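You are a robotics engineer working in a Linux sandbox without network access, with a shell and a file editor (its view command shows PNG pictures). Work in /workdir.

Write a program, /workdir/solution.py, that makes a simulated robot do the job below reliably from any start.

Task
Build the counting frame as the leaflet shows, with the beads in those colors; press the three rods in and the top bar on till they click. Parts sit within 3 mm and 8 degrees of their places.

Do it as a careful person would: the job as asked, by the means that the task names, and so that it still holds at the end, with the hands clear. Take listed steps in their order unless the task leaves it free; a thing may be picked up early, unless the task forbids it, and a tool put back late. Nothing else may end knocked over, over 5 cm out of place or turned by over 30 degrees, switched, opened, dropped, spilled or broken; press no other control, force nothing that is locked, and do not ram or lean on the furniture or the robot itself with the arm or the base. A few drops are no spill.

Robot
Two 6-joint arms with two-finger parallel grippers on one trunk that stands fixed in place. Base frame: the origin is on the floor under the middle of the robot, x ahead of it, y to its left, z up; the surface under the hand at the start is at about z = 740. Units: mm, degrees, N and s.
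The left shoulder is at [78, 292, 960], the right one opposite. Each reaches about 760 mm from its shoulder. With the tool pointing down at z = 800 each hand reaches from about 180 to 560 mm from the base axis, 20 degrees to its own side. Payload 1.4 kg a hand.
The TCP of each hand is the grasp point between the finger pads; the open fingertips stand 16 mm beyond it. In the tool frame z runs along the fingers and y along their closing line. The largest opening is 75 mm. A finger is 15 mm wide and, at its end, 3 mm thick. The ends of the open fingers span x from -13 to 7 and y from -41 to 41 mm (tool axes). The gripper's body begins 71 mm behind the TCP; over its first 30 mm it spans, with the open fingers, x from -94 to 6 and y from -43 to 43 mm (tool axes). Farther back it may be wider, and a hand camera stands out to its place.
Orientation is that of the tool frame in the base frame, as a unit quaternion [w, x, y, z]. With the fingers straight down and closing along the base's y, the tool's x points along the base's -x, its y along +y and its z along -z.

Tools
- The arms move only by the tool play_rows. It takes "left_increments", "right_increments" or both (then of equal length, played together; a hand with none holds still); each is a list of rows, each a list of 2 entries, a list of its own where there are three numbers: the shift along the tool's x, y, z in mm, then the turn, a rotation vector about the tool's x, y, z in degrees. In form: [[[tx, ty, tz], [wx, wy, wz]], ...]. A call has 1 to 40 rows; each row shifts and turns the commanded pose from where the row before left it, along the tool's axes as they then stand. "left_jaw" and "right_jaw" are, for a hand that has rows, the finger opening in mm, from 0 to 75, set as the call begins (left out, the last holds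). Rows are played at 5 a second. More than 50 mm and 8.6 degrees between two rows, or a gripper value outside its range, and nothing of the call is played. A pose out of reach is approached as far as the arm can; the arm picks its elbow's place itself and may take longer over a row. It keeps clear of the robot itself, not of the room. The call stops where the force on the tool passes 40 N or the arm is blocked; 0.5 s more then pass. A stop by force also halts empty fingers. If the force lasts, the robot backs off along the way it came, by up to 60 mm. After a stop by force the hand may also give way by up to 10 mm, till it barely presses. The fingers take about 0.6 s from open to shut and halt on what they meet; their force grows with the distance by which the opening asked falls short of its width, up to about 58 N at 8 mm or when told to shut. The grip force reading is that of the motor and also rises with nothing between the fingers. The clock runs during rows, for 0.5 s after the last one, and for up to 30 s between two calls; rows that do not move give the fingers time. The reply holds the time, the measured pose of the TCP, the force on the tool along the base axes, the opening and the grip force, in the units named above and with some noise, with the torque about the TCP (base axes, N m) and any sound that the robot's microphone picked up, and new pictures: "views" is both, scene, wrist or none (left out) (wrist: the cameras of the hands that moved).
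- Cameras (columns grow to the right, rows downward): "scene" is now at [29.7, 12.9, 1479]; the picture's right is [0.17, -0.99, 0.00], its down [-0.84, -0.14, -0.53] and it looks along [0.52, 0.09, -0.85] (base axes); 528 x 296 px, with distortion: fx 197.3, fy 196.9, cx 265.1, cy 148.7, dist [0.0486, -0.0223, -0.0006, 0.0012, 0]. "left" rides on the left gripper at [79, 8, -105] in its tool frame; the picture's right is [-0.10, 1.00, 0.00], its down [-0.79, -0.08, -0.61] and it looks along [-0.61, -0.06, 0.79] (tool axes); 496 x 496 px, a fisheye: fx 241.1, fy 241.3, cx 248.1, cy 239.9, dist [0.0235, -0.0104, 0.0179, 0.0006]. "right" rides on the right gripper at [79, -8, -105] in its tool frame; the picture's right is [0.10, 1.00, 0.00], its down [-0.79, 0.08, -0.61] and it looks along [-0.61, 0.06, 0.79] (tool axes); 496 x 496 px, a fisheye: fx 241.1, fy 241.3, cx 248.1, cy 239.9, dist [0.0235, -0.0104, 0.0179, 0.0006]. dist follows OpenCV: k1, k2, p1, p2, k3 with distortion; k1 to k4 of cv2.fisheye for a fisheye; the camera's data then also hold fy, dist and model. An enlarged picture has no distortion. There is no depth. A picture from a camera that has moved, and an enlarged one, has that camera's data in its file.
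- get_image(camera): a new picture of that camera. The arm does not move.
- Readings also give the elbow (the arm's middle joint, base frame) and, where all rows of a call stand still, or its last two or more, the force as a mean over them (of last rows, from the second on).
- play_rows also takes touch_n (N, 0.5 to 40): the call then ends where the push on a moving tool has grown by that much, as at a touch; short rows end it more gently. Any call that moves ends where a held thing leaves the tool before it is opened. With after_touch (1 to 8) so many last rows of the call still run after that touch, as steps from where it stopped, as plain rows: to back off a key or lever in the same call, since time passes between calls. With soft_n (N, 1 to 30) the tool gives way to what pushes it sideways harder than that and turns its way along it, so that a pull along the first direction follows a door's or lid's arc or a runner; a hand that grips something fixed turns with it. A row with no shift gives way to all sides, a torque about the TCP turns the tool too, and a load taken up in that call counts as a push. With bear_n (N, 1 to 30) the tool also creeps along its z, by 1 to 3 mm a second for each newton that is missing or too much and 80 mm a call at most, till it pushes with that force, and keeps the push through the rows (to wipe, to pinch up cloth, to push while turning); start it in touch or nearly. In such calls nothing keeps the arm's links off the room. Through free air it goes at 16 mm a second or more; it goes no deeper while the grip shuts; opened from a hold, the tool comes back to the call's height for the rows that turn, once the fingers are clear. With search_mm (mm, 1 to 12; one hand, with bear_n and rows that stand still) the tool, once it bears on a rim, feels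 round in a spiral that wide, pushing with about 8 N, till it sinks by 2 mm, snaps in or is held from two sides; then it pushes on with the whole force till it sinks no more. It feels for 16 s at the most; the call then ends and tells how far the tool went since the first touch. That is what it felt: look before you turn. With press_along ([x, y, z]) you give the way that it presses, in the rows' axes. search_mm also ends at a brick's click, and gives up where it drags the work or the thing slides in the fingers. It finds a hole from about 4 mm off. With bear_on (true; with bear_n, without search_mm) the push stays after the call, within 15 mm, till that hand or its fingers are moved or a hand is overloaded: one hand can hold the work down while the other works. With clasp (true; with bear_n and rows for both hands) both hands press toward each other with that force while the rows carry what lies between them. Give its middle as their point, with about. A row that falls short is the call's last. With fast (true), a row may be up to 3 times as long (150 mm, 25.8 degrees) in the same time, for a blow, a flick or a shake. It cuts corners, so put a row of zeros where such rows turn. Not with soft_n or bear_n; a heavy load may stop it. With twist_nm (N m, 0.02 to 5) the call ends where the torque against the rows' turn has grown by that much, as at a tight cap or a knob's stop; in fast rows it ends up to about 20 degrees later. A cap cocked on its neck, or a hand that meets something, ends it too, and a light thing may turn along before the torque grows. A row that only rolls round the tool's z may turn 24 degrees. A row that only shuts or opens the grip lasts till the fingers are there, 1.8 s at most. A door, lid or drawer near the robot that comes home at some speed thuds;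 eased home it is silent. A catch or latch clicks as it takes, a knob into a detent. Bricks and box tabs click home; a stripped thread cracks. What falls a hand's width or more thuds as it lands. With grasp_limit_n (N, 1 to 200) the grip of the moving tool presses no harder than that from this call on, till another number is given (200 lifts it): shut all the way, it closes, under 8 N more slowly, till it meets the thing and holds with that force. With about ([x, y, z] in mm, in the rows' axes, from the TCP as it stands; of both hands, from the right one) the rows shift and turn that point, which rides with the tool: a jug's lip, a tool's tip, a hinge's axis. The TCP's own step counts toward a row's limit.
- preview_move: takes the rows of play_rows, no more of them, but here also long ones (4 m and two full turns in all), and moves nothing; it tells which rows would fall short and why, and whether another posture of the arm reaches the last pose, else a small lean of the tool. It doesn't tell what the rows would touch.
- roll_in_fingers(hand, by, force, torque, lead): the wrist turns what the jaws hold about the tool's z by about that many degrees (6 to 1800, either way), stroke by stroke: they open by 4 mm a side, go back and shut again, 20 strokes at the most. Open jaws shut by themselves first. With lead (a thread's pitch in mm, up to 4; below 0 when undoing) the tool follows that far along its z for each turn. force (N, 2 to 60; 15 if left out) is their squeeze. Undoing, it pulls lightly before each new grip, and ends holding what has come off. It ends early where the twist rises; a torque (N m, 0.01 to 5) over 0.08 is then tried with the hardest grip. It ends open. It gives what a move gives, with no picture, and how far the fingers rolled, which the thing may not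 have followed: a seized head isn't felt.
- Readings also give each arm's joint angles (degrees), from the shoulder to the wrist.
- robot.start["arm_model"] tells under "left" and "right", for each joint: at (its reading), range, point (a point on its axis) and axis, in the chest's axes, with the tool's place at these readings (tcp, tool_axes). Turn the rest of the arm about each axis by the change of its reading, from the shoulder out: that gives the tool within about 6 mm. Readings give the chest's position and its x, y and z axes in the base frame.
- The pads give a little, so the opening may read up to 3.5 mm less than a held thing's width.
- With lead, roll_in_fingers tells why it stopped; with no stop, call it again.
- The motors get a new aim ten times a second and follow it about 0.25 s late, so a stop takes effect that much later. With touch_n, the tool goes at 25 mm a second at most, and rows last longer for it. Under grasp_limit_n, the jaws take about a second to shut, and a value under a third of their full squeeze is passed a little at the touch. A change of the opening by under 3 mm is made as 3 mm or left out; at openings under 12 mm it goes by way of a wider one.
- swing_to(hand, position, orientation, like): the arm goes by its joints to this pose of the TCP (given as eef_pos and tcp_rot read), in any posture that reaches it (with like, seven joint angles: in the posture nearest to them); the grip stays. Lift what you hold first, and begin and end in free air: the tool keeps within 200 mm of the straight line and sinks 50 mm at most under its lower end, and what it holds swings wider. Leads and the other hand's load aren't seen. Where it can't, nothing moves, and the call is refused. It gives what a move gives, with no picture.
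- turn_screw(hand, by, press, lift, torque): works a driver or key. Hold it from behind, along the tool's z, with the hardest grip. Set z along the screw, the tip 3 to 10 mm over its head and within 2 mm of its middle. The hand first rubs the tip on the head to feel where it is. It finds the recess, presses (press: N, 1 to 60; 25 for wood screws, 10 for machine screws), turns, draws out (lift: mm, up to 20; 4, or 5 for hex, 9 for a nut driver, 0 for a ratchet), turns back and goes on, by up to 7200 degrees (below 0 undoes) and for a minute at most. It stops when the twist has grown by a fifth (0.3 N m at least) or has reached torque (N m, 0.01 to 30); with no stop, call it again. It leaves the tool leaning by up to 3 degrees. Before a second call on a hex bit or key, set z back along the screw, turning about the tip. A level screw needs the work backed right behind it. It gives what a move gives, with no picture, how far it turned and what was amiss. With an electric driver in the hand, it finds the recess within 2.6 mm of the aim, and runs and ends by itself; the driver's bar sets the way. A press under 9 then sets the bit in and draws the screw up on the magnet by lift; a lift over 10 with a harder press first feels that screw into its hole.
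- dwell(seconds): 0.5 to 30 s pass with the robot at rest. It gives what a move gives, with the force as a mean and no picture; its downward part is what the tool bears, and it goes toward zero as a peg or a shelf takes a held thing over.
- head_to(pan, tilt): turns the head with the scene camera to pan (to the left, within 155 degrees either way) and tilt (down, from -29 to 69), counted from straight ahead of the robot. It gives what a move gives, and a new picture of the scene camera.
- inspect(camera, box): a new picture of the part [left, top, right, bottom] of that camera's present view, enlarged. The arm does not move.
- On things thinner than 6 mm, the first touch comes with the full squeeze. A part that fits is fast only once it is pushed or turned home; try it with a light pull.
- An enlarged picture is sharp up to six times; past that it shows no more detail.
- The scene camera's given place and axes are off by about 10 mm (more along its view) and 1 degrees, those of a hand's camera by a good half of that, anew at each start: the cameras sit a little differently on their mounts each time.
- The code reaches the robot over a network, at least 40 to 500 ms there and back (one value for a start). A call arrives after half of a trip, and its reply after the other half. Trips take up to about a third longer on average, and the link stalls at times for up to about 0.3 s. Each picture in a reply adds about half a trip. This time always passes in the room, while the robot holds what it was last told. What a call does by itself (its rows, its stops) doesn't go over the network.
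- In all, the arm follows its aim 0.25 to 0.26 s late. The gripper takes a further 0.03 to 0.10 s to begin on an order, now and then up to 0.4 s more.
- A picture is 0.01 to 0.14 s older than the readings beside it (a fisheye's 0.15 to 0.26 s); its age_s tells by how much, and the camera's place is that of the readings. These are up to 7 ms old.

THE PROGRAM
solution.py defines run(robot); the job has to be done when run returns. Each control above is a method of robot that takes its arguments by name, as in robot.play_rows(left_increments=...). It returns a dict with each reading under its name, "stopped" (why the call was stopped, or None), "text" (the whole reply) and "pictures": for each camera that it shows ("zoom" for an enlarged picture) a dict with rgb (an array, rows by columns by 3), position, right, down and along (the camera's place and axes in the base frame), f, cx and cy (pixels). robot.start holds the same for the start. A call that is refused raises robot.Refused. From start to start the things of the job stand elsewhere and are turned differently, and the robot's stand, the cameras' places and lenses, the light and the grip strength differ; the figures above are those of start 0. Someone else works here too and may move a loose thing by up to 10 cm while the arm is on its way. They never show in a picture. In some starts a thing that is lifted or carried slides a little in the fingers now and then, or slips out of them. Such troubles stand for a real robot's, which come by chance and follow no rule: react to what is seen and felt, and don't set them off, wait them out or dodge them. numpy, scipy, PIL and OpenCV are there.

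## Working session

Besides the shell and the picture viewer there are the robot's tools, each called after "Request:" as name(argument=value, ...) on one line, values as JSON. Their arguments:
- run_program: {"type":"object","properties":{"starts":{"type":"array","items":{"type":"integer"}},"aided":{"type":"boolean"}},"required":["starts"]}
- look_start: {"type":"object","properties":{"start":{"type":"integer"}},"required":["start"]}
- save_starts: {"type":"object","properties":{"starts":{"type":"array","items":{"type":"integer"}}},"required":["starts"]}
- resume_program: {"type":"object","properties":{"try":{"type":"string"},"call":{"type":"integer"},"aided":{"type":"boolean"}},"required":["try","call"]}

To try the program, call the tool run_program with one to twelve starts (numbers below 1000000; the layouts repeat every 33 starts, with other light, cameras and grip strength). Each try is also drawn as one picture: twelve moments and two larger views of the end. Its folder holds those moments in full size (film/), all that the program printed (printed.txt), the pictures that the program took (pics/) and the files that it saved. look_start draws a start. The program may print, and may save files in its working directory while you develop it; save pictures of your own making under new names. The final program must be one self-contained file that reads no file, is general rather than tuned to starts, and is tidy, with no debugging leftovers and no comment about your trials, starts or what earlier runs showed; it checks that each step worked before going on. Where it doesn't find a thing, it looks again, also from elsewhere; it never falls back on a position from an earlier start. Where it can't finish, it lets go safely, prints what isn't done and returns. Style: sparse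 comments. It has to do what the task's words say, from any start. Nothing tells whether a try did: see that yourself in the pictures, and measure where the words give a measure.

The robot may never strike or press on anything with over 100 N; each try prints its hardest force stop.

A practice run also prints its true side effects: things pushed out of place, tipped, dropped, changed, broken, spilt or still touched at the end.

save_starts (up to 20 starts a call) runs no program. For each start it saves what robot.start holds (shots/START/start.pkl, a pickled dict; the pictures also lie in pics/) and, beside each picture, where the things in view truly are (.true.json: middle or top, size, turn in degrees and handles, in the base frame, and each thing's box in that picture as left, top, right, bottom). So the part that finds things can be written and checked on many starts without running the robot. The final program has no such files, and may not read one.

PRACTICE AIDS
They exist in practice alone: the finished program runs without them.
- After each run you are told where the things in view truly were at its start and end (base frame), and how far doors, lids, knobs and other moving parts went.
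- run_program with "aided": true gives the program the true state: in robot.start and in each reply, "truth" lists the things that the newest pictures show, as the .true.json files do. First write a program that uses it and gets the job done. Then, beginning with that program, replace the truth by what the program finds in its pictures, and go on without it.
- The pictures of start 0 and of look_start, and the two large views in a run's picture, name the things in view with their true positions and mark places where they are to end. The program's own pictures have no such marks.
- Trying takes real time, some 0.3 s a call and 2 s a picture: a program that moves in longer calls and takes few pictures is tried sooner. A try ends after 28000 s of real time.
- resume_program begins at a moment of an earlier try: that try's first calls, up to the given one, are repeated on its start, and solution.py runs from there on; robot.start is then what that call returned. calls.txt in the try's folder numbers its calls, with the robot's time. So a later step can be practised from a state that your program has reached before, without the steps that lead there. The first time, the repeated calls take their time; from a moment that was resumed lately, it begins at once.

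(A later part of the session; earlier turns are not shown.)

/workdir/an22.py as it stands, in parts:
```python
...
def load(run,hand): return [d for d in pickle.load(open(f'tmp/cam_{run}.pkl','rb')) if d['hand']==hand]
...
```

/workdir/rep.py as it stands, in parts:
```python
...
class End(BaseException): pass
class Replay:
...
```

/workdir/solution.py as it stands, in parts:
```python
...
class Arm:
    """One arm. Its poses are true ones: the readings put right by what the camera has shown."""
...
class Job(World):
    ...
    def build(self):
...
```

Request:
run_program(starts=[1,3,5,6,8,9])

```text
start 1: the program ran to its end; ended at 911 s after 600 calls; force stops 0; side effects: none; picture: runs/022_start1/film.png
truly, at the start (base frame, mm): counting frame foot middle [549.0, -64.0, 816.0], turned -91.0 degrees; red bead middle [313.0, 295.0, 748.0], turned -95.0 degrees; red bead middle [272.0, 139.0, 748.0], turned -107.0 degrees; red bead middle [642.0, -130.0, 748.0], turned 20.0 degrees; red bead middle [616.0, 120.0, 748.0], turned 151.0 degrees; blue bead middle [322.0, 201.0, 748.0], turned -139.0 degrees; blue bead middle [534.0, -345.0, 748.0], turned 87.0 degrees; blue bead middle [474.0, 87.0, 748.0], turned -59.0 degrees; blue bead middle [288.0, 37.0, 748.0], turned 82.0 degrees; green bead middle [454.0, -245.0, 748.0], turned -11.0 degrees; green bead middle [287.0, -279.0, 748.0], turned 75.0 degrees; green bead middle [282.0, -47.0, 748.0], turned -147.0 degrees; yellow bead middle [636.0, -10.0, 748.0], turned 38.0 degrees; yellow bead middle [546.0, 129.0, 748.0], turned -54.0 degrees; yellow bead middle [391.0, 101.0, 748.0], turned 129.0 degrees; middle beam middle [448.0, -87.0, 746.0], turned -87.0 degrees
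truly, at the end (base frame, mm): counting frame foot middle [549.0, -64.0, 816.0], turned -91.0 degrees; red bead middle [550.0, -22.0, 804.0], turned -151.0 degrees; red bead middle [550.0, -22.0, 788.0], turned -165.0 degrees; red bead middle [551.0, -22.0, 772.0], turned 94.0 degrees; red bead middle [550.0, -22.0, 820.0], turned 165.0 degrees; blue bead middle [549.0, -64.0, 804.0], turned 156.0 degrees; blue bead middle [550.0, -64.0, 772.0], turned 91.0 degrees; blue bead middle [549.0, -65.0, 820.0], turned -103.0 degrees; blue bead middle [550.0, -64.0, 788.0], turned 28.0 degrees; green bead middle [548.0, -106.0, 772.0], turned 42.0 degrees; green bead middle [549.0, -106.0, 820.0], turned 52.0 degrees; green bead middle [549.0, -106.0, 804.0], turned 164.0 degrees; green bead middle [548.0, -105.0, 788.0], turned -131.0 degrees; yellow bead middle [549.0, -64.0, 860.0], turned 44.0 degrees; yellow bead middle [549.0, -106.0, 860.0], turned -101.0 degrees; yellow bead middle [550.0, -22.0, 860.0], turned 124.0 degrees
behind red [ 639. -131.] R35 d4 lay [310. 100.] behind yellow [634.  -9.] R40 room-2 lay [398.  12.] |ro00 R(45,80) F14:6 |ro10 R(45,80) F22:9 |ro20 R(45,80) F30:18 |re00 R35 ^97 <thud> |re01 R35 ^65 |re02 R44 ^41 |re03 L40 ^41 |bl10 R44 ^73 |bl11 R44 m [2.2 2.5 0.4] ^57 |bl12 R44 ^41 |bl13 R28 ^41 m [-1.6 -1.2 -3. ] |gr20 R28 ^97 m [ 1.3 -0.3  3.1] <thud> |gr21 R28 ^73 |gr22 R44 ^41 |gr23 R28 m [ 4.2  0.2 -0.1] ^49 gr52 |be10 R(40,61) m [ 4.6 -0.5 -0. ] ^0 [-0.5  0.1 -1.9] [-1.1  0.3 -5. ] |ye00 R35 ^16 m [ 0.1 -0.3  4.8] |ye10 R28 ^16 m [-0.  -1.2 -5. ] |ye20 L48 ^16 m [ 0.6 -0.8  4.8] |ba10 R(44,0) ^0 [ -2.   -1.5 -12.2] stuck2 [ -2.7  -0.5 -12.1] stuck1 [ -2.9  -0.3 -12.1] stuck1 [ -1.3  -0.5 -11.4] stuck-0 
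  !! #543 p136 the bar part doesn't go on !! ^0 [ -3.   -0.6 -11.5] stuck0 [ -3.4  -0.7 -12.2] stuck2 [ -2.2  -1.3 -11.8] stuck-1 m [-0.2  0.2  4. ] [-0.3  0.1 -1.3] F14:5 The counting frame is built.

calls 601 real 1283 cpu 92

start 3: the program ran to its end; ended at 852 s after 539 calls; force stops 0; side effects: none; picture: runs/022_start3/film.png
truly, at the start (base frame, mm): counting frame foot middle [527.0, 141.0, 816.0], turned -99.0 degrees; red bead middle [446.0, 285.0, 748.0], turned -19.0 degrees; red bead middle [402.0, 176.0, 748.0], turned -55.0 degrees; red bead middle [250.0, 100.0, 748.0], turned -85.0 degrees; red bead middle [323.0, 137.0, 748.0], turned -80.0 degrees; blue bead middle [566.0, 294.0, 748.0], turned 162.0 degrees; blue bead middle [353.0, -176.0, 748.0], turned 115.0 degrees; blue bead middle [249.0, 242.0, 748.0], turned -30.0 degrees; blue bead middle [255.0, -79.0, 748.0], turned -55.0 degrees; green bead middle [571.0, -126.0, 748.0], turned 30.0 degrees; green bead middle [454.0, -105.0, 748.0], turned 11.0 degrees; green bead middle [277.0, -150.0, 748.0], turned 150.0 degrees; green bead middle [531.0, -9.0, 748.0], turned 86.0 degrees; yellow bead middle [292.0, -250.0, 748.0], turned 107.0 degrees; yellow bead middle [472.0, -35.0, 748.0], turned -178.0 degrees; yellow bead middle [310.0, 216.0, 748.0], turned -168.0 degrees
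truly, at the end (base frame, mm): counting frame foot middle [544.0, 132.0, 816.0], turned -88.0 degrees; red bead middle [543.0, 174.0, 788.0], turned -81.0 degrees; red bead middle [543.0, 174.0, 772.0], turned -119.0 degrees; red bead middle [543.0, 174.0, 820.0], turned -50.0 degrees; red bead middle [543.0, 174.0, 804.0], turned -82.0 degrees; blue bead middle [544.0, 132.0, 788.0], turned 94.0 degrees; blue bead middle [544.0, 132.0, 804.0], turned -176.0 degrees; blue bead middle [544.0, 132.0, 820.0], turned 75.0 degrees; blue bead middle [544.0, 132.0, 772.0], turned -48.0 degrees; green bead middle [545.0, 90.0, 820.0], turned 8.0 degrees; green bead middle [547.0, 90.0, 788.0], turned 9.0 degrees; green bead middle [546.0, 89.0, 772.0], turned 153.0 degrees; green bead middle [546.0, 90.0, 804.0], turned 49.0 degrees; yellow bead middle [544.0, 132.0, 860.0], turned 125.0 degrees; yellow bead middle [543.0, 173.0, 860.0], turned 179.0 degrees; yellow bead middle [546.0, 89.0, 860.0], turned 75.0 degrees
haul 0 [-15. -13.] [516. 128.] -94 R-80.0 [ 2.4 -3.6  0.6] lost foot [516. 128.] [557. 139.] -95 haul -70 [-25. -21.] [544. 118.] -87 L-80.0 d4 [ 1.2 -5.3  0.5] [543. 131.] -88 |ro00 L(55,80) F14:8 |ro10 L(55,80) F22:14 |ro20 R(45,80) F22:12 |re00 L28 ^73 d14 m [ 2.8 -2.4 -0.8] |re01 L20 ^73 m [ 2.6 -0.9  1.5] |re02 L20 ^57 m [-2.   0.9 -4.7] |re03 L20 ^41 |bl10 L20 ^81 d4 m [2.1 0.4 2.7] |bl11 L20 ^49 |bl12 L28 ^49 d3 |bl13 L-15 ^33 |gr20 L28 ^89 |gr21 L28 ^73 |gr22 R51 ^49 stuck8 |gr23 R48 ^33 d4 |be10 L(-15,0) ^4 [-0.   1.7 -3.7] [-0.3  1.9  3. ] |ye00 L20 ^16 |ye10 L35 ^16 |ye20 L28 ^16 |ba10 L(-15,0) ^0 [-0.5  1.2 -5.9] F14:5 The counting frame is built.

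calls 540 real 1132 cpu 92

start 5: the program ran to its end; ended at 893 s after 504 calls; force stops 0; side effects: none; picture: runs/022_start5/film.png
truly, at the start (base frame, mm): counting frame foot middle [545.0, -24.0, 816.0], turned -84.0 degrees; red bead middle [537.0, 150.0, 748.0], turned 151.0 degrees; red bead middle [548.0, -181.0, 748.0], turned 65.0 degrees; red bead middle [347.0, -95.0, 748.0], turned 97.0 degrees; red bead middle [344.0, 7.0, 748.0], turned 91.0 degrees; blue bead middle [507.0, 216.0, 748.0], turned -81.0 degrees; blue bead middle [450.0, -15.0, 748.0], turned 153.0 degrees; blue bead middle [424.0, 217.0, 748.0], turned -170.0 degrees; blue bead middle [624.0, 245.0, 748.0], turned 89.0 degrees; green bead middle [359.0, -230.0, 748.0], turned -111.0 degrees; green bead middle [468.0, -184.0, 748.0], turned -106.0 degrees; green bead middle [455.0, -116.0, 748.0], turned -8.0 degrees; green bead middle [407.0, 278.0, 748.0], turned -22.0 degrees; yellow bead middle [352.0, -147.0, 748.0], turned 95.0 degrees; yellow bead middle [335.0, 104.0, 748.0], turned 5.0 degrees; yellow bead middle [453.0, 132.0, 748.0], turned 147.0 degrees
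truly, at the end (base frame, mm): counting frame foot middle [545.0, -24.0, 816.0], turned -85.0 degrees; red bead middle [541.0, 18.0, 788.0], turned 92.0 degrees; red bead middle [540.0, 18.0, 820.0], turned 79.0 degrees; red bead middle [541.0, 17.0, 804.0], turned 62.0 degrees; red bead middle [541.0, 18.0, 772.0], turned 52.0 degrees; blue bead middle [545.0, -24.0, 772.0], turned -70.0 degrees; blue bead middle [544.0, -24.0, 804.0], turned 153.0 degrees; blue bead middle [545.0, -24.0, 788.0], turned 141.0 degrees; blue bead middle [545.0, -24.0, 820.0], turned 79.0 degrees; green bead middle [549.0, -66.0, 804.0], turned -49.0 degrees; green bead middle [549.0, -66.0, 772.0], turned -123.0 degrees; green bead middle [549.0, -66.0, 788.0], turned -28.0 degrees; green bead middle [549.0, -66.0, 820.0], turned -108.0 degrees; yellow bead middle [549.0, -65.0, 860.0], turned 156.0 degrees; yellow bead middle [544.0, -24.0, 860.0], turned 10.0 degrees; yellow bead middle [540.0, 18.0, 860.0], turned 106.0 degrees
behind beam [654.  97.] rake beam [654.  97.] [-82.  22.] L(-12,(80.0,0,-1.0)) |ro00 R(45,80) F14:8 |ro10 R(45,80) F10:5 |ro20 R(45,80) F10:5 |re00 L40 ^73 |re01 L40 ^57 |re02 L40 ^41 |re03 R35 ^41 |bl10 L40 ^73 m [-0.6  0.1 -3.4] |bl11 R40 ^57 |bl12 R44 ^49 |bl13 L44 ^41 |gr20 R28 ^89 |gr21 R28 ^73 |gr22 L48 ^41 m [-2.   1.6 -8.3] |gr23 L40 ^49 d4 |be10 L(48,0) ^0 [-0.1 -1.1  2.9] [-0.2 -0.1  0.7] |ye00 L35 ^16 |ye10 R35 ^16 |ye20 R28 ^16 m [-1.9 -2.  -3.9] fo61 |ba10 L(48,0) ^0 retry foot p130 
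  !! #470 p130 the foot part is not where it was !! ^0 retry foot p139 
  !! #484 p139 the foot part is not where it was !! ^0 retry foot p148 
  !! #498 p148 the foot part is not where it was !! Not finished, as the foot part is not where it was. Still to be fitted: bar
lay [390.  -4.] 
calls 505 real 1126 cpu 91

start 6: the program ran to its end; ended at 139 s after 108 calls; force stops 0; side effects: none; picture: runs/022_start6/film.png
truly, at the start (base frame, mm): counting frame foot middle [520.0, -100.0, 816.0], turned -90.0 degrees; red bead middle [612.0, 62.0, 748.0], turned -104.0 degrees; red bead middle [374.0, 89.0, 748.0], turned -169.0 degrees; red bead middle [377.0, -303.0, 748.0], turned -164.0 degrees; red bead middle [471.0, -243.0, 748.0], turned 169.0 degrees; blue bead middle [519.0, 164.0, 748.0], turned 70.0 degrees; blue bead middle [441.0, 55.0, 748.0], turned 127.0 degrees; blue bead middle [608.0, -87.0, 748.0], turned 124.0 degrees; blue bead middle [620.0, -207.0, 748.0], turned 38.0 degrees; green bead middle [412.0, -390.0, 748.0], turned -46.0 degrees; green bead middle [654.0, -366.0, 748.0], turned 58.0 degrees; green bead middle [479.0, -365.0, 748.0], turned 28.0 degrees; green bead middle [313.0, 120.0, 748.0], turned 148.0 degrees; yellow bead middle [414.0, -112.0, 748.0], turned -64.0 degrees; yellow bead middle [435.0, -174.0, 748.0], turned 48.0 degrees; yellow bead middle [297.0, 21.0, 748.0], turned -179.0 degrees
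truly, at the end (base frame, mm): counting frame foot middle [520.0, -100.0, 816.0], turned -90.0 degrees; red bead middle [612.0, 62.0, 748.0], turned -104.0 degrees; red bead middle [374.0, 89.0, 748.0], turned -169.0 degrees; red bead middle [377.0, -303.0, 748.0], turned -164.0 degrees; red bead middle [471.0, -243.0, 748.0], turned 169.0 degrees; blue bead middle [519.0, 164.0, 748.0], turned 70.0 degrees; blue bead middle [441.0, 55.0, 748.0], turned 127.0 degrees; blue bead middle [608.0, -87.0, 748.0], turned 124.0 degrees; blue bead middle [620.0, -207.0, 748.0], turned 38.0 degrees; green bead middle [412.0, -390.0, 748.0], turned -46.0 degrees; green bead middle [654.0, -366.0, 748.0], turned 58.0 degrees; green bead middle [479.0, -365.0, 748.0], turned 28.0 degrees; green bead middle [313.0, 120.0, 748.0], turned 148.0 degrees; yellow bead middle [414.0, -112.0, 748.0], turned -64.0 degrees; yellow bead middle [435.0, -174.0, 748.0], turned 48.0 degrees; yellow bead middle [297.0, 21.0, 748.0], turned -179.0 degrees
missing ['blue'] search 
  !! #30 p15 the left arm stopped: row 8 (row 8: joint 4 at its end (1 is at the shoulder); short by 18.0 mm and 1.0 degrees) !! missing ['blue'] missing ['blue'] search 
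  !! #69 p37 the left arm stopped: row 7 (row 7: joint 4 at its end (1 is at the shoulder); short by 12.0 mm and 3.0 degrees) !! lost blue [547. 272.] missing ['blue'] search 
  !! #108 p59 the left arm stopped: row 8 (row 8: joint 4 at its end (1 is at the shoulder); short by 18.0 mm and 1.0 degrees) !! |ro00 Not finished, as the left arm stopped: row 8 (row 8: joint 4 at its end (1 is at the shoulder); short by 18.0 mm and 1.0 degrees). Still to be fitted: rod, rod, rod, red, red, red, red, blue, blue, blue, blue, green, green, green, green, beam, yellow, yellow, yellow, bar

calls 109 real 132 cpu 16

start 8: the program ran to its end; ended at 1148 s after 687 calls; force stops 0; side effects: none; picture: runs/022_start8/film.png
truly, at the start (base frame, mm): counting frame foot middle [570.0, -100.0, 816.0], turned -90.0 degrees; red bead middle [650.0, 147.0, 748.0], turned 50.0 degrees; red bead middle [429.0, 99.0, 748.0], turned 101.0 degrees; red bead middle [534.0, -320.0, 748.0], turned -49.0 degrees; red bead middle [492.0, 176.0, 748.0], turned -67.0 degrees; blue bead middle [554.0, 142.0, 748.0], turned -139.0 degrees; blue bead middle [341.0, -164.0, 748.0], turned -80.0 degrees; blue bead middle [350.0, 141.0, 748.0], turned 67.0 degrees; blue bead middle [540.0, 38.0, 748.0], turned 179.0 degrees; green bead middle [552.0, -383.0, 748.0], turned -91.0 degrees; green bead middle [745.0, -302.0, 748.0], turned -19.0 degrees; green bead middle [470.0, -310.0, 748.0], turned -56.0 degrees; green bead middle [555.0, -245.0, 748.0], turned 110.0 degrees; yellow bead middle [339.0, -35.0, 748.0], turned -61.0 degrees; yellow bead middle [656.0, -44.0, 748.0], turned -41.0 degrees; yellow bead middle [609.0, 79.0, 748.0], turned 110.0 degrees
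truly, at the end (base frame, mm): counting frame foot middle [558.0, -104.0, 816.0], turned -95.0 degrees; red bead middle [562.0, -62.0, 820.0], turned 61.0 degrees; red bead middle [561.0, -63.0, 788.0], turned 104.0 degrees; red bead middle [562.0, -62.0, 772.0], turned -38.0 degrees; red bead middle [562.0, -63.0, 804.0], turned -118.0 degrees; blue bead middle [557.0, -104.0, 804.0], turned -177.0 degrees; blue bead middle [558.0, -104.0, 788.0], turned -83.0 degrees; blue bead middle [558.0, -104.0, 772.0], turned 7.0 degrees; blue bead middle [558.0, -104.0, 820.0], turned -171.0 degrees; green bead middle [554.0, -146.0, 788.0], turned 10.0 degrees; green bead middle [777.0, -284.0, 748.0], turned -29.0 degrees; green bead middle [554.0, -146.0, 772.0], turned 18.0 degrees; green bead middle [554.0, -146.0, 804.0], turned 50.0 degrees; yellow bead middle [339.0, -35.0, 748.0], turned -61.0 degrees; yellow bead middle [360.0, 71.0, 748.0], turned -33.0 degrees; yellow bead middle [609.0, 79.0, 748.0], turned 110.0 degrees
haul -32 [-20.   0.] [ 558. -101.] -97 R80.0 [-0.5  3.7  1.9] [ 558. -105.] -95 behind green [ 744. -304.] behind yellow [657. -45.] R40 room-7 lay [358.  68.] room-6 |ro00 R(45,80) F18:10 |ro10 R(45,80) F10:3 |ro20 R(45,80) F14:5 |re00 R48 ^41 |re01 R28 ^81 |re02 R44 ^41 |re03 L48 ^41 |bl10 R44 ^81 m [ 0.3 -1.7 -3.4] |bl11 R28 ^65 bl49 |bl12 R48 ^49 |bl13 L48 ^33 |gr20 R35 ^73 |gr21 R40 ^57 m [0.7 0.3 3.2] |gr22 R48 ^41 |gr23 rake green [ 746. -302.] [-58. -16.] R(18,(0,0,1.0)) rake green [ 750. -299.] [-42. -42.] R(18,(0,0,1.0)) rake green [ 747. -305.] [-39. -10.] R(12,(0,0,1.0)) rake green [ 747. -304.] [-58. -16.] R(18,(0,0,1.0)) rake green [ 749. -301.] [-60. -60.] R(18,(0,0,1.0)) rake green [ 744. -296.] [-58. -16.] R(18,(0,0,1.0)) 
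  !! #461 p152 no green part is within reach !! rake green [ 750. -293.] [-58. -16.] R(18,(0,0,1.0)) rake green [ 755. -296.] [-60.  -0.] R(18,(0,0,1.0)) d4 rake green [ 758. -294.] [-28. -28.] R(24,(0,0,1.0)) retry green p179 d6 retry green p180 d5 retry green p181 d3 m [-3.   0.  -4.6] rake green [ 757. -295.] [-28. -28.] R(24,(0,0,1.0)) gr62 rake green [ 762. -291.] [-28. -28.] R(24,(0,0,1.0)) lost green [ 766. -286.] rake green [ 760. -292.] [-28. -28.] R(24,(0,0,1.0)) 
  !! #574 p216 no green part is within reach !! rake green [ 757. -298.] [-60.  -0.] R(18,(0,0,1.0)) retry green p224 d4 retry green p225 d5 rake green [ 758. -294.] [-28. -28.] R(24,(0,0,1.0)) rake green [ 760. -291.] [-28. -28.] R(24,(0,0,1.0)) rake green [ 772. -290.] [-39. -10.] R(18,(0,0,1.0)) retry green p253 d3 retry green p254 d3 rake green [ 778. -288.] [-40.  -0.] R(30,(0,0,1.0)) m [-2.7 -0.4 -5.5] rake green [ 779. -286.] [-42. -42.] R(18,(0,0,1.0)) 
  !! #688 p281 no green part is within reach !! Not finished, as no green part is within reach. Still to be fitted: green, beam, yellow, yellow, yellow, bar

calls 688 real 1323 cpu 179

start 9: the program ran to its end; ended at 829 s after 498 calls; force stops 0; side effects: none; picture: runs/022_start9/film.png
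truly, at the start (base frame, mm): counting frame foot middle [554.0, -106.0, 816.0], turned 113.0 degrees; red bead middle [617.0, 165.0, 748.0], turned 39.0 degrees; red bead middle [547.0, 165.0, 748.0], turned -53.0 degrees; red bead middle [321.0, -345.0, 748.0], turned -163.0 degrees; red bead middle [373.0, 93.0, 748.0], turned -131.0 degrees; blue bead middle [435.0, 31.0, 748.0], turned 79.0 degrees; blue bead middle [335.0, -280.0, 748.0], turned -6.0 degrees; blue bead middle [377.0, 193.0, 748.0], turned -129.0 degrees; blue bead middle [527.0, 67.0, 748.0], turned 31.0 degrees; green bead middle [469.0, -259.0, 748.0], turned -174.0 degrees; green bead middle [278.0, -34.0, 748.0], turned -116.0 degrees; green bead middle [460.0, -355.0, 748.0], turned 116.0 degrees; green bead middle [466.0, 175.0, 748.0], turned 174.0 degrees; yellow bead middle [639.0, -285.0, 748.0], turned -154.0 degrees; yellow bead middle [306.0, 30.0, 748.0], turned -135.0 degrees; yellow bead middle [297.0, 181.0, 748.0], turned 139.0 degrees
truly, at the end (base frame, mm): counting frame foot middle [539.0, -84.0, 816.0], turned 117.0 degrees; red bead middle [558.0, -121.0, 820.0], turned -27.0 degrees; red bead middle [558.0, -121.0, 804.0], turned -63.0 degrees; red bead middle [558.0, -121.0, 788.0], turned -63.0 degrees; red bead middle [557.0, -121.0, 772.0], turned 152.0 degrees; blue bead middle [539.0, -84.0, 788.0], turned 58.0 degrees; blue bead middle [539.0, -84.0, 820.0], turned 85.0 degrees; blue bead middle [539.0, -84.0, 772.0], turned -158.0 degrees; blue bead middle [539.0, -84.0, 804.0], turned -19.0 degrees; green bead middle [521.0, -46.0, 820.0], turned -141.0 degrees; green bead middle [520.0, -46.0, 788.0], turned -113.0 degrees; green bead middle [521.0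, -46.0, 804.0], turned 170.0 degrees; green bead middle [521.0, -46.0, 772.0], turned 126.0 degrees; yellow bead middle [520.0, -46.0, 860.0], turned -92.0 degrees; yellow bead middle [539.0, -84.0, 860.0], turned 138.0 degrees; yellow bead middle [558.0, -121.0, 860.0], turned 50.0 degrees
haul 8 [-16.  28.] [538. -79.] 114 L80.0 [3.1 5.  1.7] [538. -85.] 117 |ro00 R(45,80) d3 F10:4 |ro10 R(45,80) F14:6 |ro20 R(55,80) F14:7 |re00 R28 ^89 <thud> |re01 R28 d3 ^73 |re02 R51 ^41 |re03 L48 ^57 |bl10 R40 ^81 |bl11 R40 ^57 |bl12 L44 ^41 |bl13 R28 ^41 |gr20 L35 ^73 |gr21 L35 ^57 |gr22 R35 ^57 |gr23 R28 ^41 |be10 L(44,0) ^0 [0.6 0.  0.1] [-0.   0.2  0. ] |ye00 R28 ^16 |ye10 R28 ^16 |ye20 R40 ^16 m [-3.1 -0.9 -6.5] |ba10 L(44,0) ^0 [ -0.   -0.2 -10.1] F10:5 The counting frame is built.

calls 499 real 1052 cpu 85
```

```bash
cd /workdir && cat v.py v2.py; (python rep.py runs/022_start8 > tmp/r8.txt 2>&1 & python rep.py runs/022_start5 > tmp/r5.txt 2>&1; python rep.py runs/022_start1 > tmp/r1.txt 2>&1;  wait); python rep.py runs/022_start3 > tmp/r3.txt 2>&1; tail -c 200 tmp/r[1358].txt; ls runs/022_start8/st | sed -n '60,110p' | tr '\n' ' '
```

```text
# v.py sc run:n ... : overlay of beliefs before a look
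exec(open('off.py').read())
ims=[];sc=float(sys.argv[1])
for a in sys.argv[2:]:
    run,n=a.split(':');job,(args,kw)=state('runs/'+run,int(n)-1);arm=args[0]
    pics=[job.photo(arm)]+([job.photo(arm,(0,0,1,1))] if kw.get('closely') is not None else [])
    for pic in pics: ims.append(overlay(job,arm,pic,set(list(args[1:])+job.in_view(pics[0])),sc*496/pic.size[0]))
    print(a,job.robot.n,arm.name,[t.kind for t in args[1:]],arm.q,arm.pose[:3,3])
sheet(ims,2)
# v2.py sc run:n ... : overlay after a look (zoom only with z)
exec(open('off.py').read())
ims=[];sc=float(sys.argv[1])
for a in sys.argv[2:]:
    run,n=a.split(':')[:2];job,(args,kw)=state('runs/'+run,int(n)-1);arm=args[0]
    try: job.look(*args,**kw)
    except Trouble as e: print(e)
    for pic in job.pics[a.endswith('z'):]: ims.append(overlay(job,arm,pic,set(list(args[1:])),sc*496/pic.size[0]))
    print(a,job.robot.n,arm.name,[t.kind for t in args[1:]],arm.q,arm.pose[:3,3])
sheet(ims,2)
==> tmp/r1.txt <==
!! #543 p136 the bar part doesn't go on !! ^0 [ -3.   -0.6 -11.5] stuck0 [ -3.4  -0.7 -12.2] stuck2 [ -2.2  -1.3 -11.8] stuck-1 m [-0.2  0.2  4. ] [-0.3  0.1 -1.3] F14:5 The counting frame is built.


==> tmp/r3.txt <==
22 R51 ^49 stuck8 |gr23 R48 ^33 d4 |be10 L(-15,0) ^4 [-0.   1.7 -3.7] [-0.3  1.9  3. ] |ye00 L20 ^16 |ye10 L35 ^16 |ye20 L28 ^16 |ba10 L(-15,0) ^0 [-0.5  1.2 -5.9] F14:5 The counting frame is built.


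==> tmp/r5.txt <==
e foot part is not where it was !! ^0 retry foot p148 
  !! #498 p148 the foot part is not where it was !! Not finished, as the foot part is not where it was. Still to be fitted: bar
lay [390.  -4.] 

==> tmp/r8.txt <==
 779. -286.] [-42. -42.] R(18,(0,0,1.0)) 
  !! #688 p281 no green part is within reach !! Not finished, as no green part is within reach. Still to be fitted: green, beam, yellow, yellow, yellow, bar

p088_look.pkl p090_look.pkl p092_fetch.pkl p092_look.pkl p093_look.pkl p095_look.pkl p097_fetch.pkl p097_look.pkl p099_survey.pkl p106_look.pkl p108_survey.pkl p115_look.pkl p117_survey.pkl p124_look.pkl p126_survey.pkl p133_look.pkl p134_look.pkl p136_survey.pkl p143_look.pkl p145_survey.pkl p152_survey.pkl p159_fetch.pkl p159_look.pkl p161_survey.pkl p168_look.pkl p169_look.pkl p171_survey.pkl p178_look.pkl p179_look.pkl p180_look.pkl p182_survey.pkl p189_look.pkl p191_survey.pkl p198_look.pkl p200_survey.pkl p207_look.pkl p209_survey.pkl p216_survey.pkl p223_fetch.pkl p223_look.pkl p224_look.pkl p225_look.pkl p227_survey.pkl p234_look.pkl p236_survey.pkl p243_look.pkl p245_survey.pkl p252_look.pkl p253_look.pkl p254_look.pkl p256_survey.pkl 
```

```bash
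cd /workdir && python v2.py 1.5 022_start8:98 022_start8:107; python - <<'E'
import pickle,numpy as np
np.set_printoptions(precision=1,suppress=True,linewidth=200)
L=pickle.load(open('runs/022_start8/log.pkl','rb'));n=0
for i,(k,a,r) in enumerate(L):
    n+=k in('get_image','inspect')
    if 97<=n<=99 and k=='play_rows' and 'right_increments' in a: print(i,n,len(a['right_increments']),a.get('right_jaw'),r['right_eef_pos'],r['right_force'],r['right_gripper_width'])
E
```

```text
022_start8:98 98 right ['green'] [ -2.1  77.   37.9  17.8  73.  -47.2] [ 739.5 -305.1  791.9]
022_start8:107 107 right ['green'] [ -1.6  78.9  33.1  20.   73.3 -46.7] [ 745.4 -299.4  797.3]
356 97 19 0.0 [742.8, -309.2, 783.8] [0.7, -1.1, 1.2] 0.0
358 98 3 None [744.6, -303.0, 778.7] [-9.6, -0.4, 2.0] 0.0
359 98 4 None [745.0, -302.6, 763.7] [-2.8, -0.3, 1.6] 0.0
360 98 3 None [744.8, -301.5, 761.3] [-5.9, 0.0, 1.8] 0.0
361 98 2 None [743.7, -302.7, 760.2] [0.4, 0.3, 1.1] 0.0
362 98 2 None [743.5, -304.5, 759.9] [-1.0, -0.4, 3.0] 0.0
363 98 14 None [683.3, -320.7, 757.5] [4.8, -0.4, -2.3] 0.0
364 98 5 None [681.0, -320.5, 789.9] [4.7, 0.5, -2.9] 0.0
366 99 21 None [213.5, -465.3, 998.3] [-0.2, 0.3, 0.0] 0.0
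```

View /workdir/tmp/m.png

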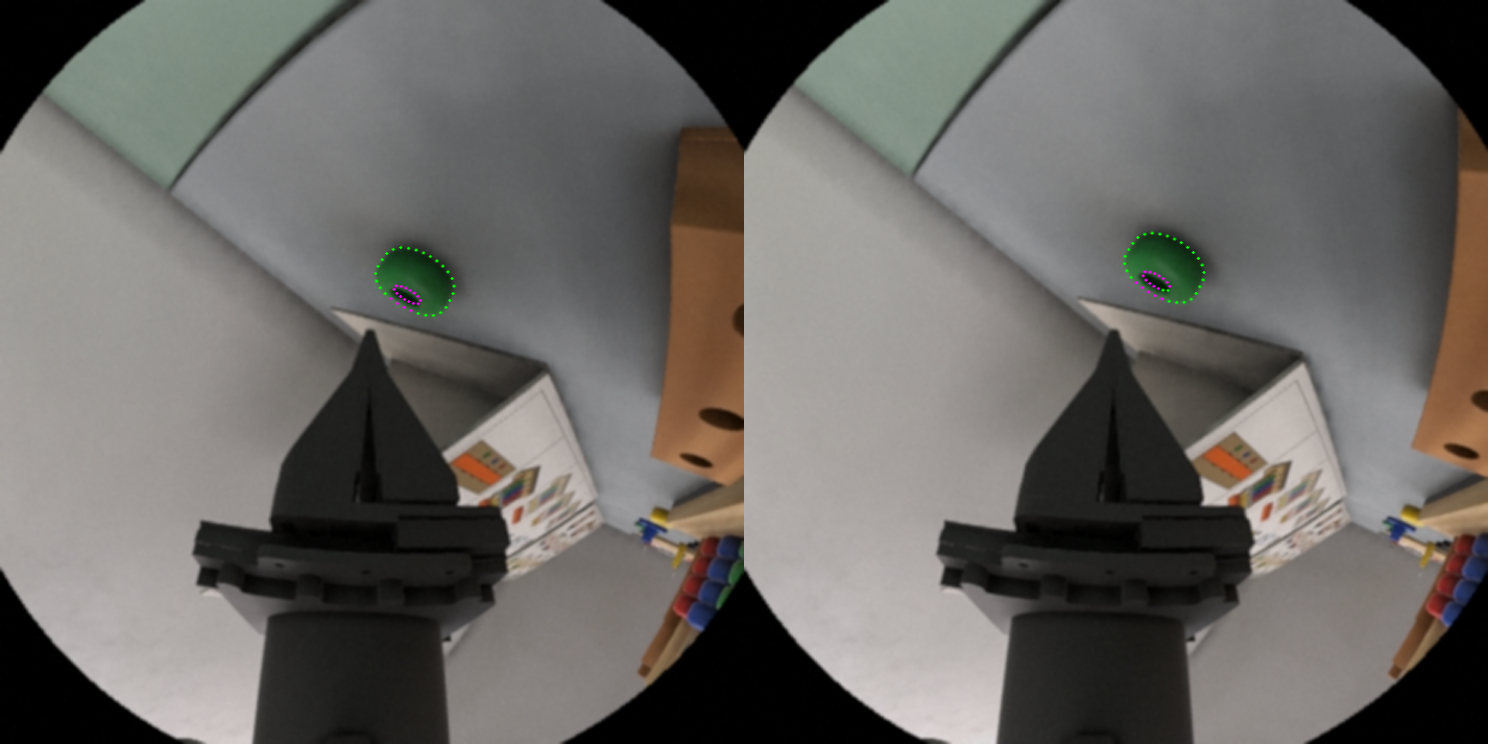

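```bash
cd /workdir && cat > tr.py <<'E'
# tr.py run n tag 'python statement using job,args' 'expr printed after each play' : continues a replay from a saved state
import sys,pickle,glob
sys.argv,A=sys.argv[:1],sys.argv[1:]
import rep
run_='runs/'+A[0];exec(open(run_+'/solution.py').read())
def note(*a): pass
R=rep.Replay(run_);lo,hi=map(int,A[1].split('-'))
job=Job(R);p0=Arm.play
def play(self,rows,jaw=None,**k):
    try: p0(self,rows,jaw,**k)
    finally:
        if lo<=len(R.log)-1<=hi: arm=self;print(len(R.log)-1,'p',R.n,len(rows),jaw,eval(A[2]))
        if len(R.log)>hi: raise rep.End()
Arm.play=play
try: job.build()
except rep.End: pass
E
python tr.py 022_start8 356-410 "(carry(arm.pose,(7.8,2.8,16))-[t for t in job.things if t.kind=='green' and not t.holder][0].pose[:3,3]) if job.placed('green') else '',arm.reply['right_force']" | cut -c1-150
```

```text
356 p 97 19 0 (array([ 1. , -2.1, 28.1]), [0.7, -1.1, 1.2])
358 p 98 3 None (array([ 2.4, -1.6, 21.7]), [-9.6, -0.4, 2.0])
359 p 98 4 None (array([ 3.3, -1.1,  7.6]), [-2.8, -0.3, 1.6])
360 p 98 3 None (array([2.9, 0.3, 4.8]), [-5.9, 0.0, 1.8])
361 p 98 2 None (array([1.9, 0.8, 3.7]), [0.4, 0.3, 1.1])
362 p 98 2 None (array([1.4, 1.1, 2.8]), [-1.0, -0.4, 3.0])
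363 p 98 14 None (array([-58.6, -15.3,  -0.1]), [4.8, -0.4, -2.3])
364 p 98 5 None (array([-61.1, -15.2,  31.8]), [4.7, 0.5, -2.9])
366 p 99 21 None (array([-550.4, -169.4,  235.4]), [-0.2, 0.3, 0.0])
374 p 106 24 0 (array([ 2.2, -0.3, 32.3]), [2.0, -0.5, 1.8])
376 p 107 3 None (array([ 0.1, -0.2, 17.8]), [-1.8, -0.2, 1.2])
377 p 107 4 None (array([ 1.5, -0.4,  4.2]), [-5.9, 0.5, 1.5])
378 p 107 2 None (array([ 1.3, -0.5,  3.7]), [-1.1, 0.0, 1.9])
379 p 107 2 None (array([0.8, 0.1, 3. ]), [1.5, 0.3, 1.2])
380 p 107 14 None (array([-42.2, -42.9,   0.6]), [6.4, -1.4, -1.9])
381 p 107 5 None (array([-44.8, -42.6,  31.8]), [0.7, 0.2, -3.6])
383 p 108 21 None ('', [3.0, -1.9, 0.5])
391 p 115 24 0 (array([-1.5, -1.2, 24.2]), [0.9, -0.5, 1.0])
393 p 116 2 None (array([-0.4, -1.1, 17.5]), [-9.0, -0.2, 2.1])
394 p 116 4 None (array([-0.4,  0. ,  3.7]), [-6.4, -0.5, 1.8])
395 p 116 9 None (array([-37.2, -11.1,   3.8]), [7.8, 1.3, -2.5])
396 p 116 5 None (array([-39.8, -11. ,  34.4]), [2.6, 0.5, -2.6])
398 p 117 22 None ('', [2.8, -2.7, 3.8])
406 p 124 24 0 (array([-1.9, -1.5, 22.4]), [-1.2, 0.0, 0.0])
408 p 125 2 None (array([-0.7, -0.4, 15.5]), [-10.4, -0.4, 1.6])
409 p 125 3 None (array([3.2, 0. , 8. ]), [-4.9, -1.2, 2.6])
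410 p 125 3 None (array([1.9, 0.3, 4.6]), [-5.0, -0.5, 2.1])
```

```bash
cd /workdir && sed -n '1,4p;354,358p' runs/022_start8/calls.txt | cut -c1-200; python v2.py 1.5 022_start5:129 022_start1:124
```

```text
1 3.8 s play_rows
2 6.5 s play_rows
3 7.6 s head_to
4 8.0 s get_image
354 639.7 s get_image
355 639.9 s inspect
356 647.7 s play_rows
357 647.8 s get_image
358 649.2 s play_rows
retry foot p130 the foot part is not where it was
022_start5:129 130 left ['bar', 'foot'] [ 25.   54.5  46.4  49.1  49.9 -46.1] [543.  -16.1 918.3]
022_start1:124 125 left ['yellow', 'foot'] [ 35.7  53.5  54.   24.9  70.4 -18.9] [543.  -99.5 909.4]
```

View /workdir/tmp/m.png

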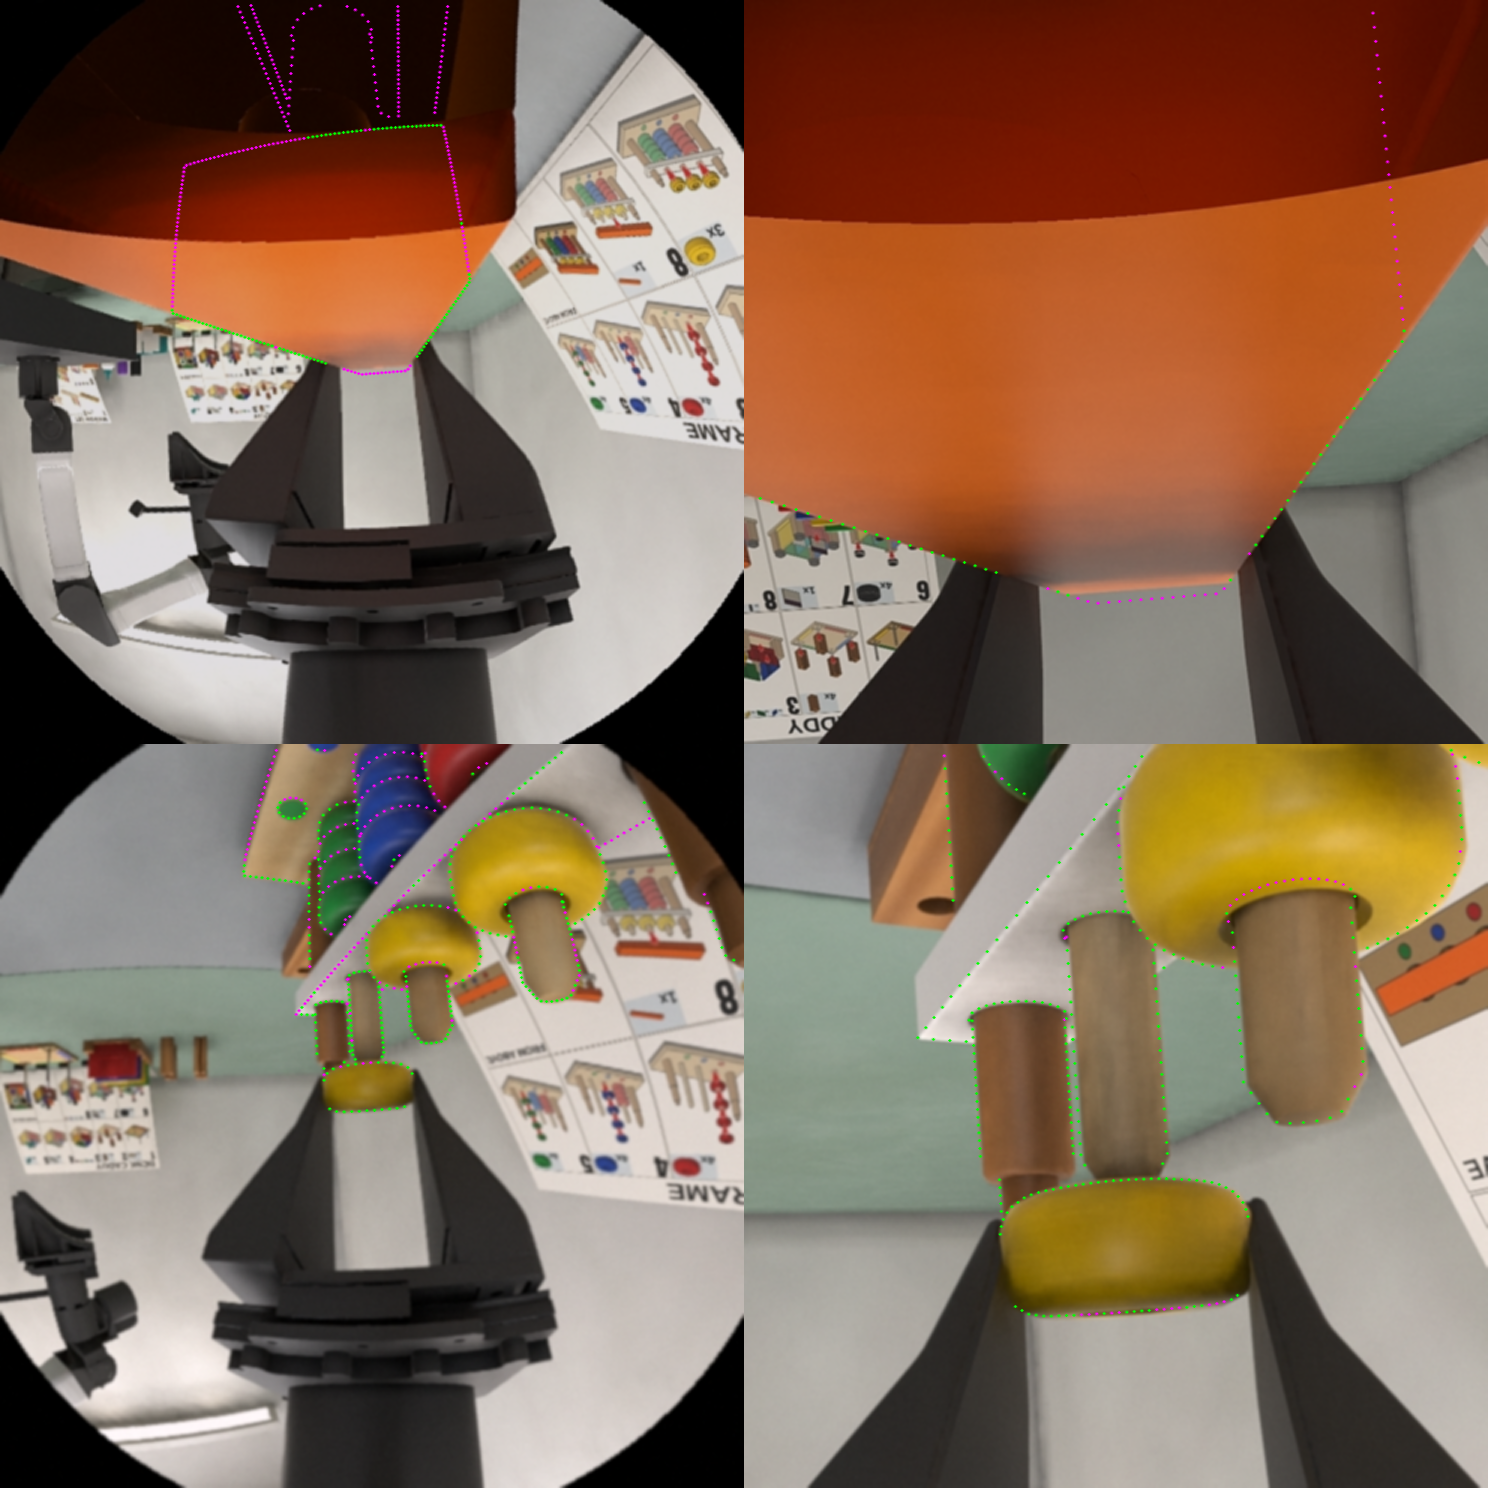

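```bash
cd /workdir && ls runs/022_start5/st | tail -22 | tr '\n' ' '; ls runs/022_start1/st | tail -16 | tr '\n' ' '; python v2.py 1.5 022_start5:127 022_start1:127 022_start1:130
```

```text
p108_look.pkl p109_look.pkl p111_look.pkl p113_look.pkl p115_fetch.pkl p115_look.pkl p116_look.pkl p118_look.pkl p120_look.pkl p122_fetch.pkl p122_look.pkl p123_look.pkl p125_look.pkl p127_fetch.pkl p127_look.pkl p128_look.pkl p130_survey.pkl p137_fetch.pkl p137_look.pkl p139_survey.pkl p146_fetch.pkl p146_look.pkl p123_look.pkl p125_look.pkl p127_fetch.pkl p127_look.pkl p128_look.pkl p130_look.pkl p132_look.pkl p134_look.pkl p136_survey.pkl p143_fetch.pkl p143_look.pkl p145_look.pkl p147_look.pkl p149_look.pkl p151_look.pkl p153_look.pkl fo61 022_start5:127 127 right ['foot'] [ 32.9  19.3 107.5   6.  107.1  24.6] [489.1 -70.5 905.6]
022_start1:127 127 left ['foot'] [ 50.1  54.6  48.4  42.7 122.5  37.2] [ 485.7 -105.9  905.2]
022_start1:130 130 right ['bar', 'foot'] [ 17.5  59.4  33.9  71.2  50.5 -64.9] [547.7 -68.5 920.8]
```

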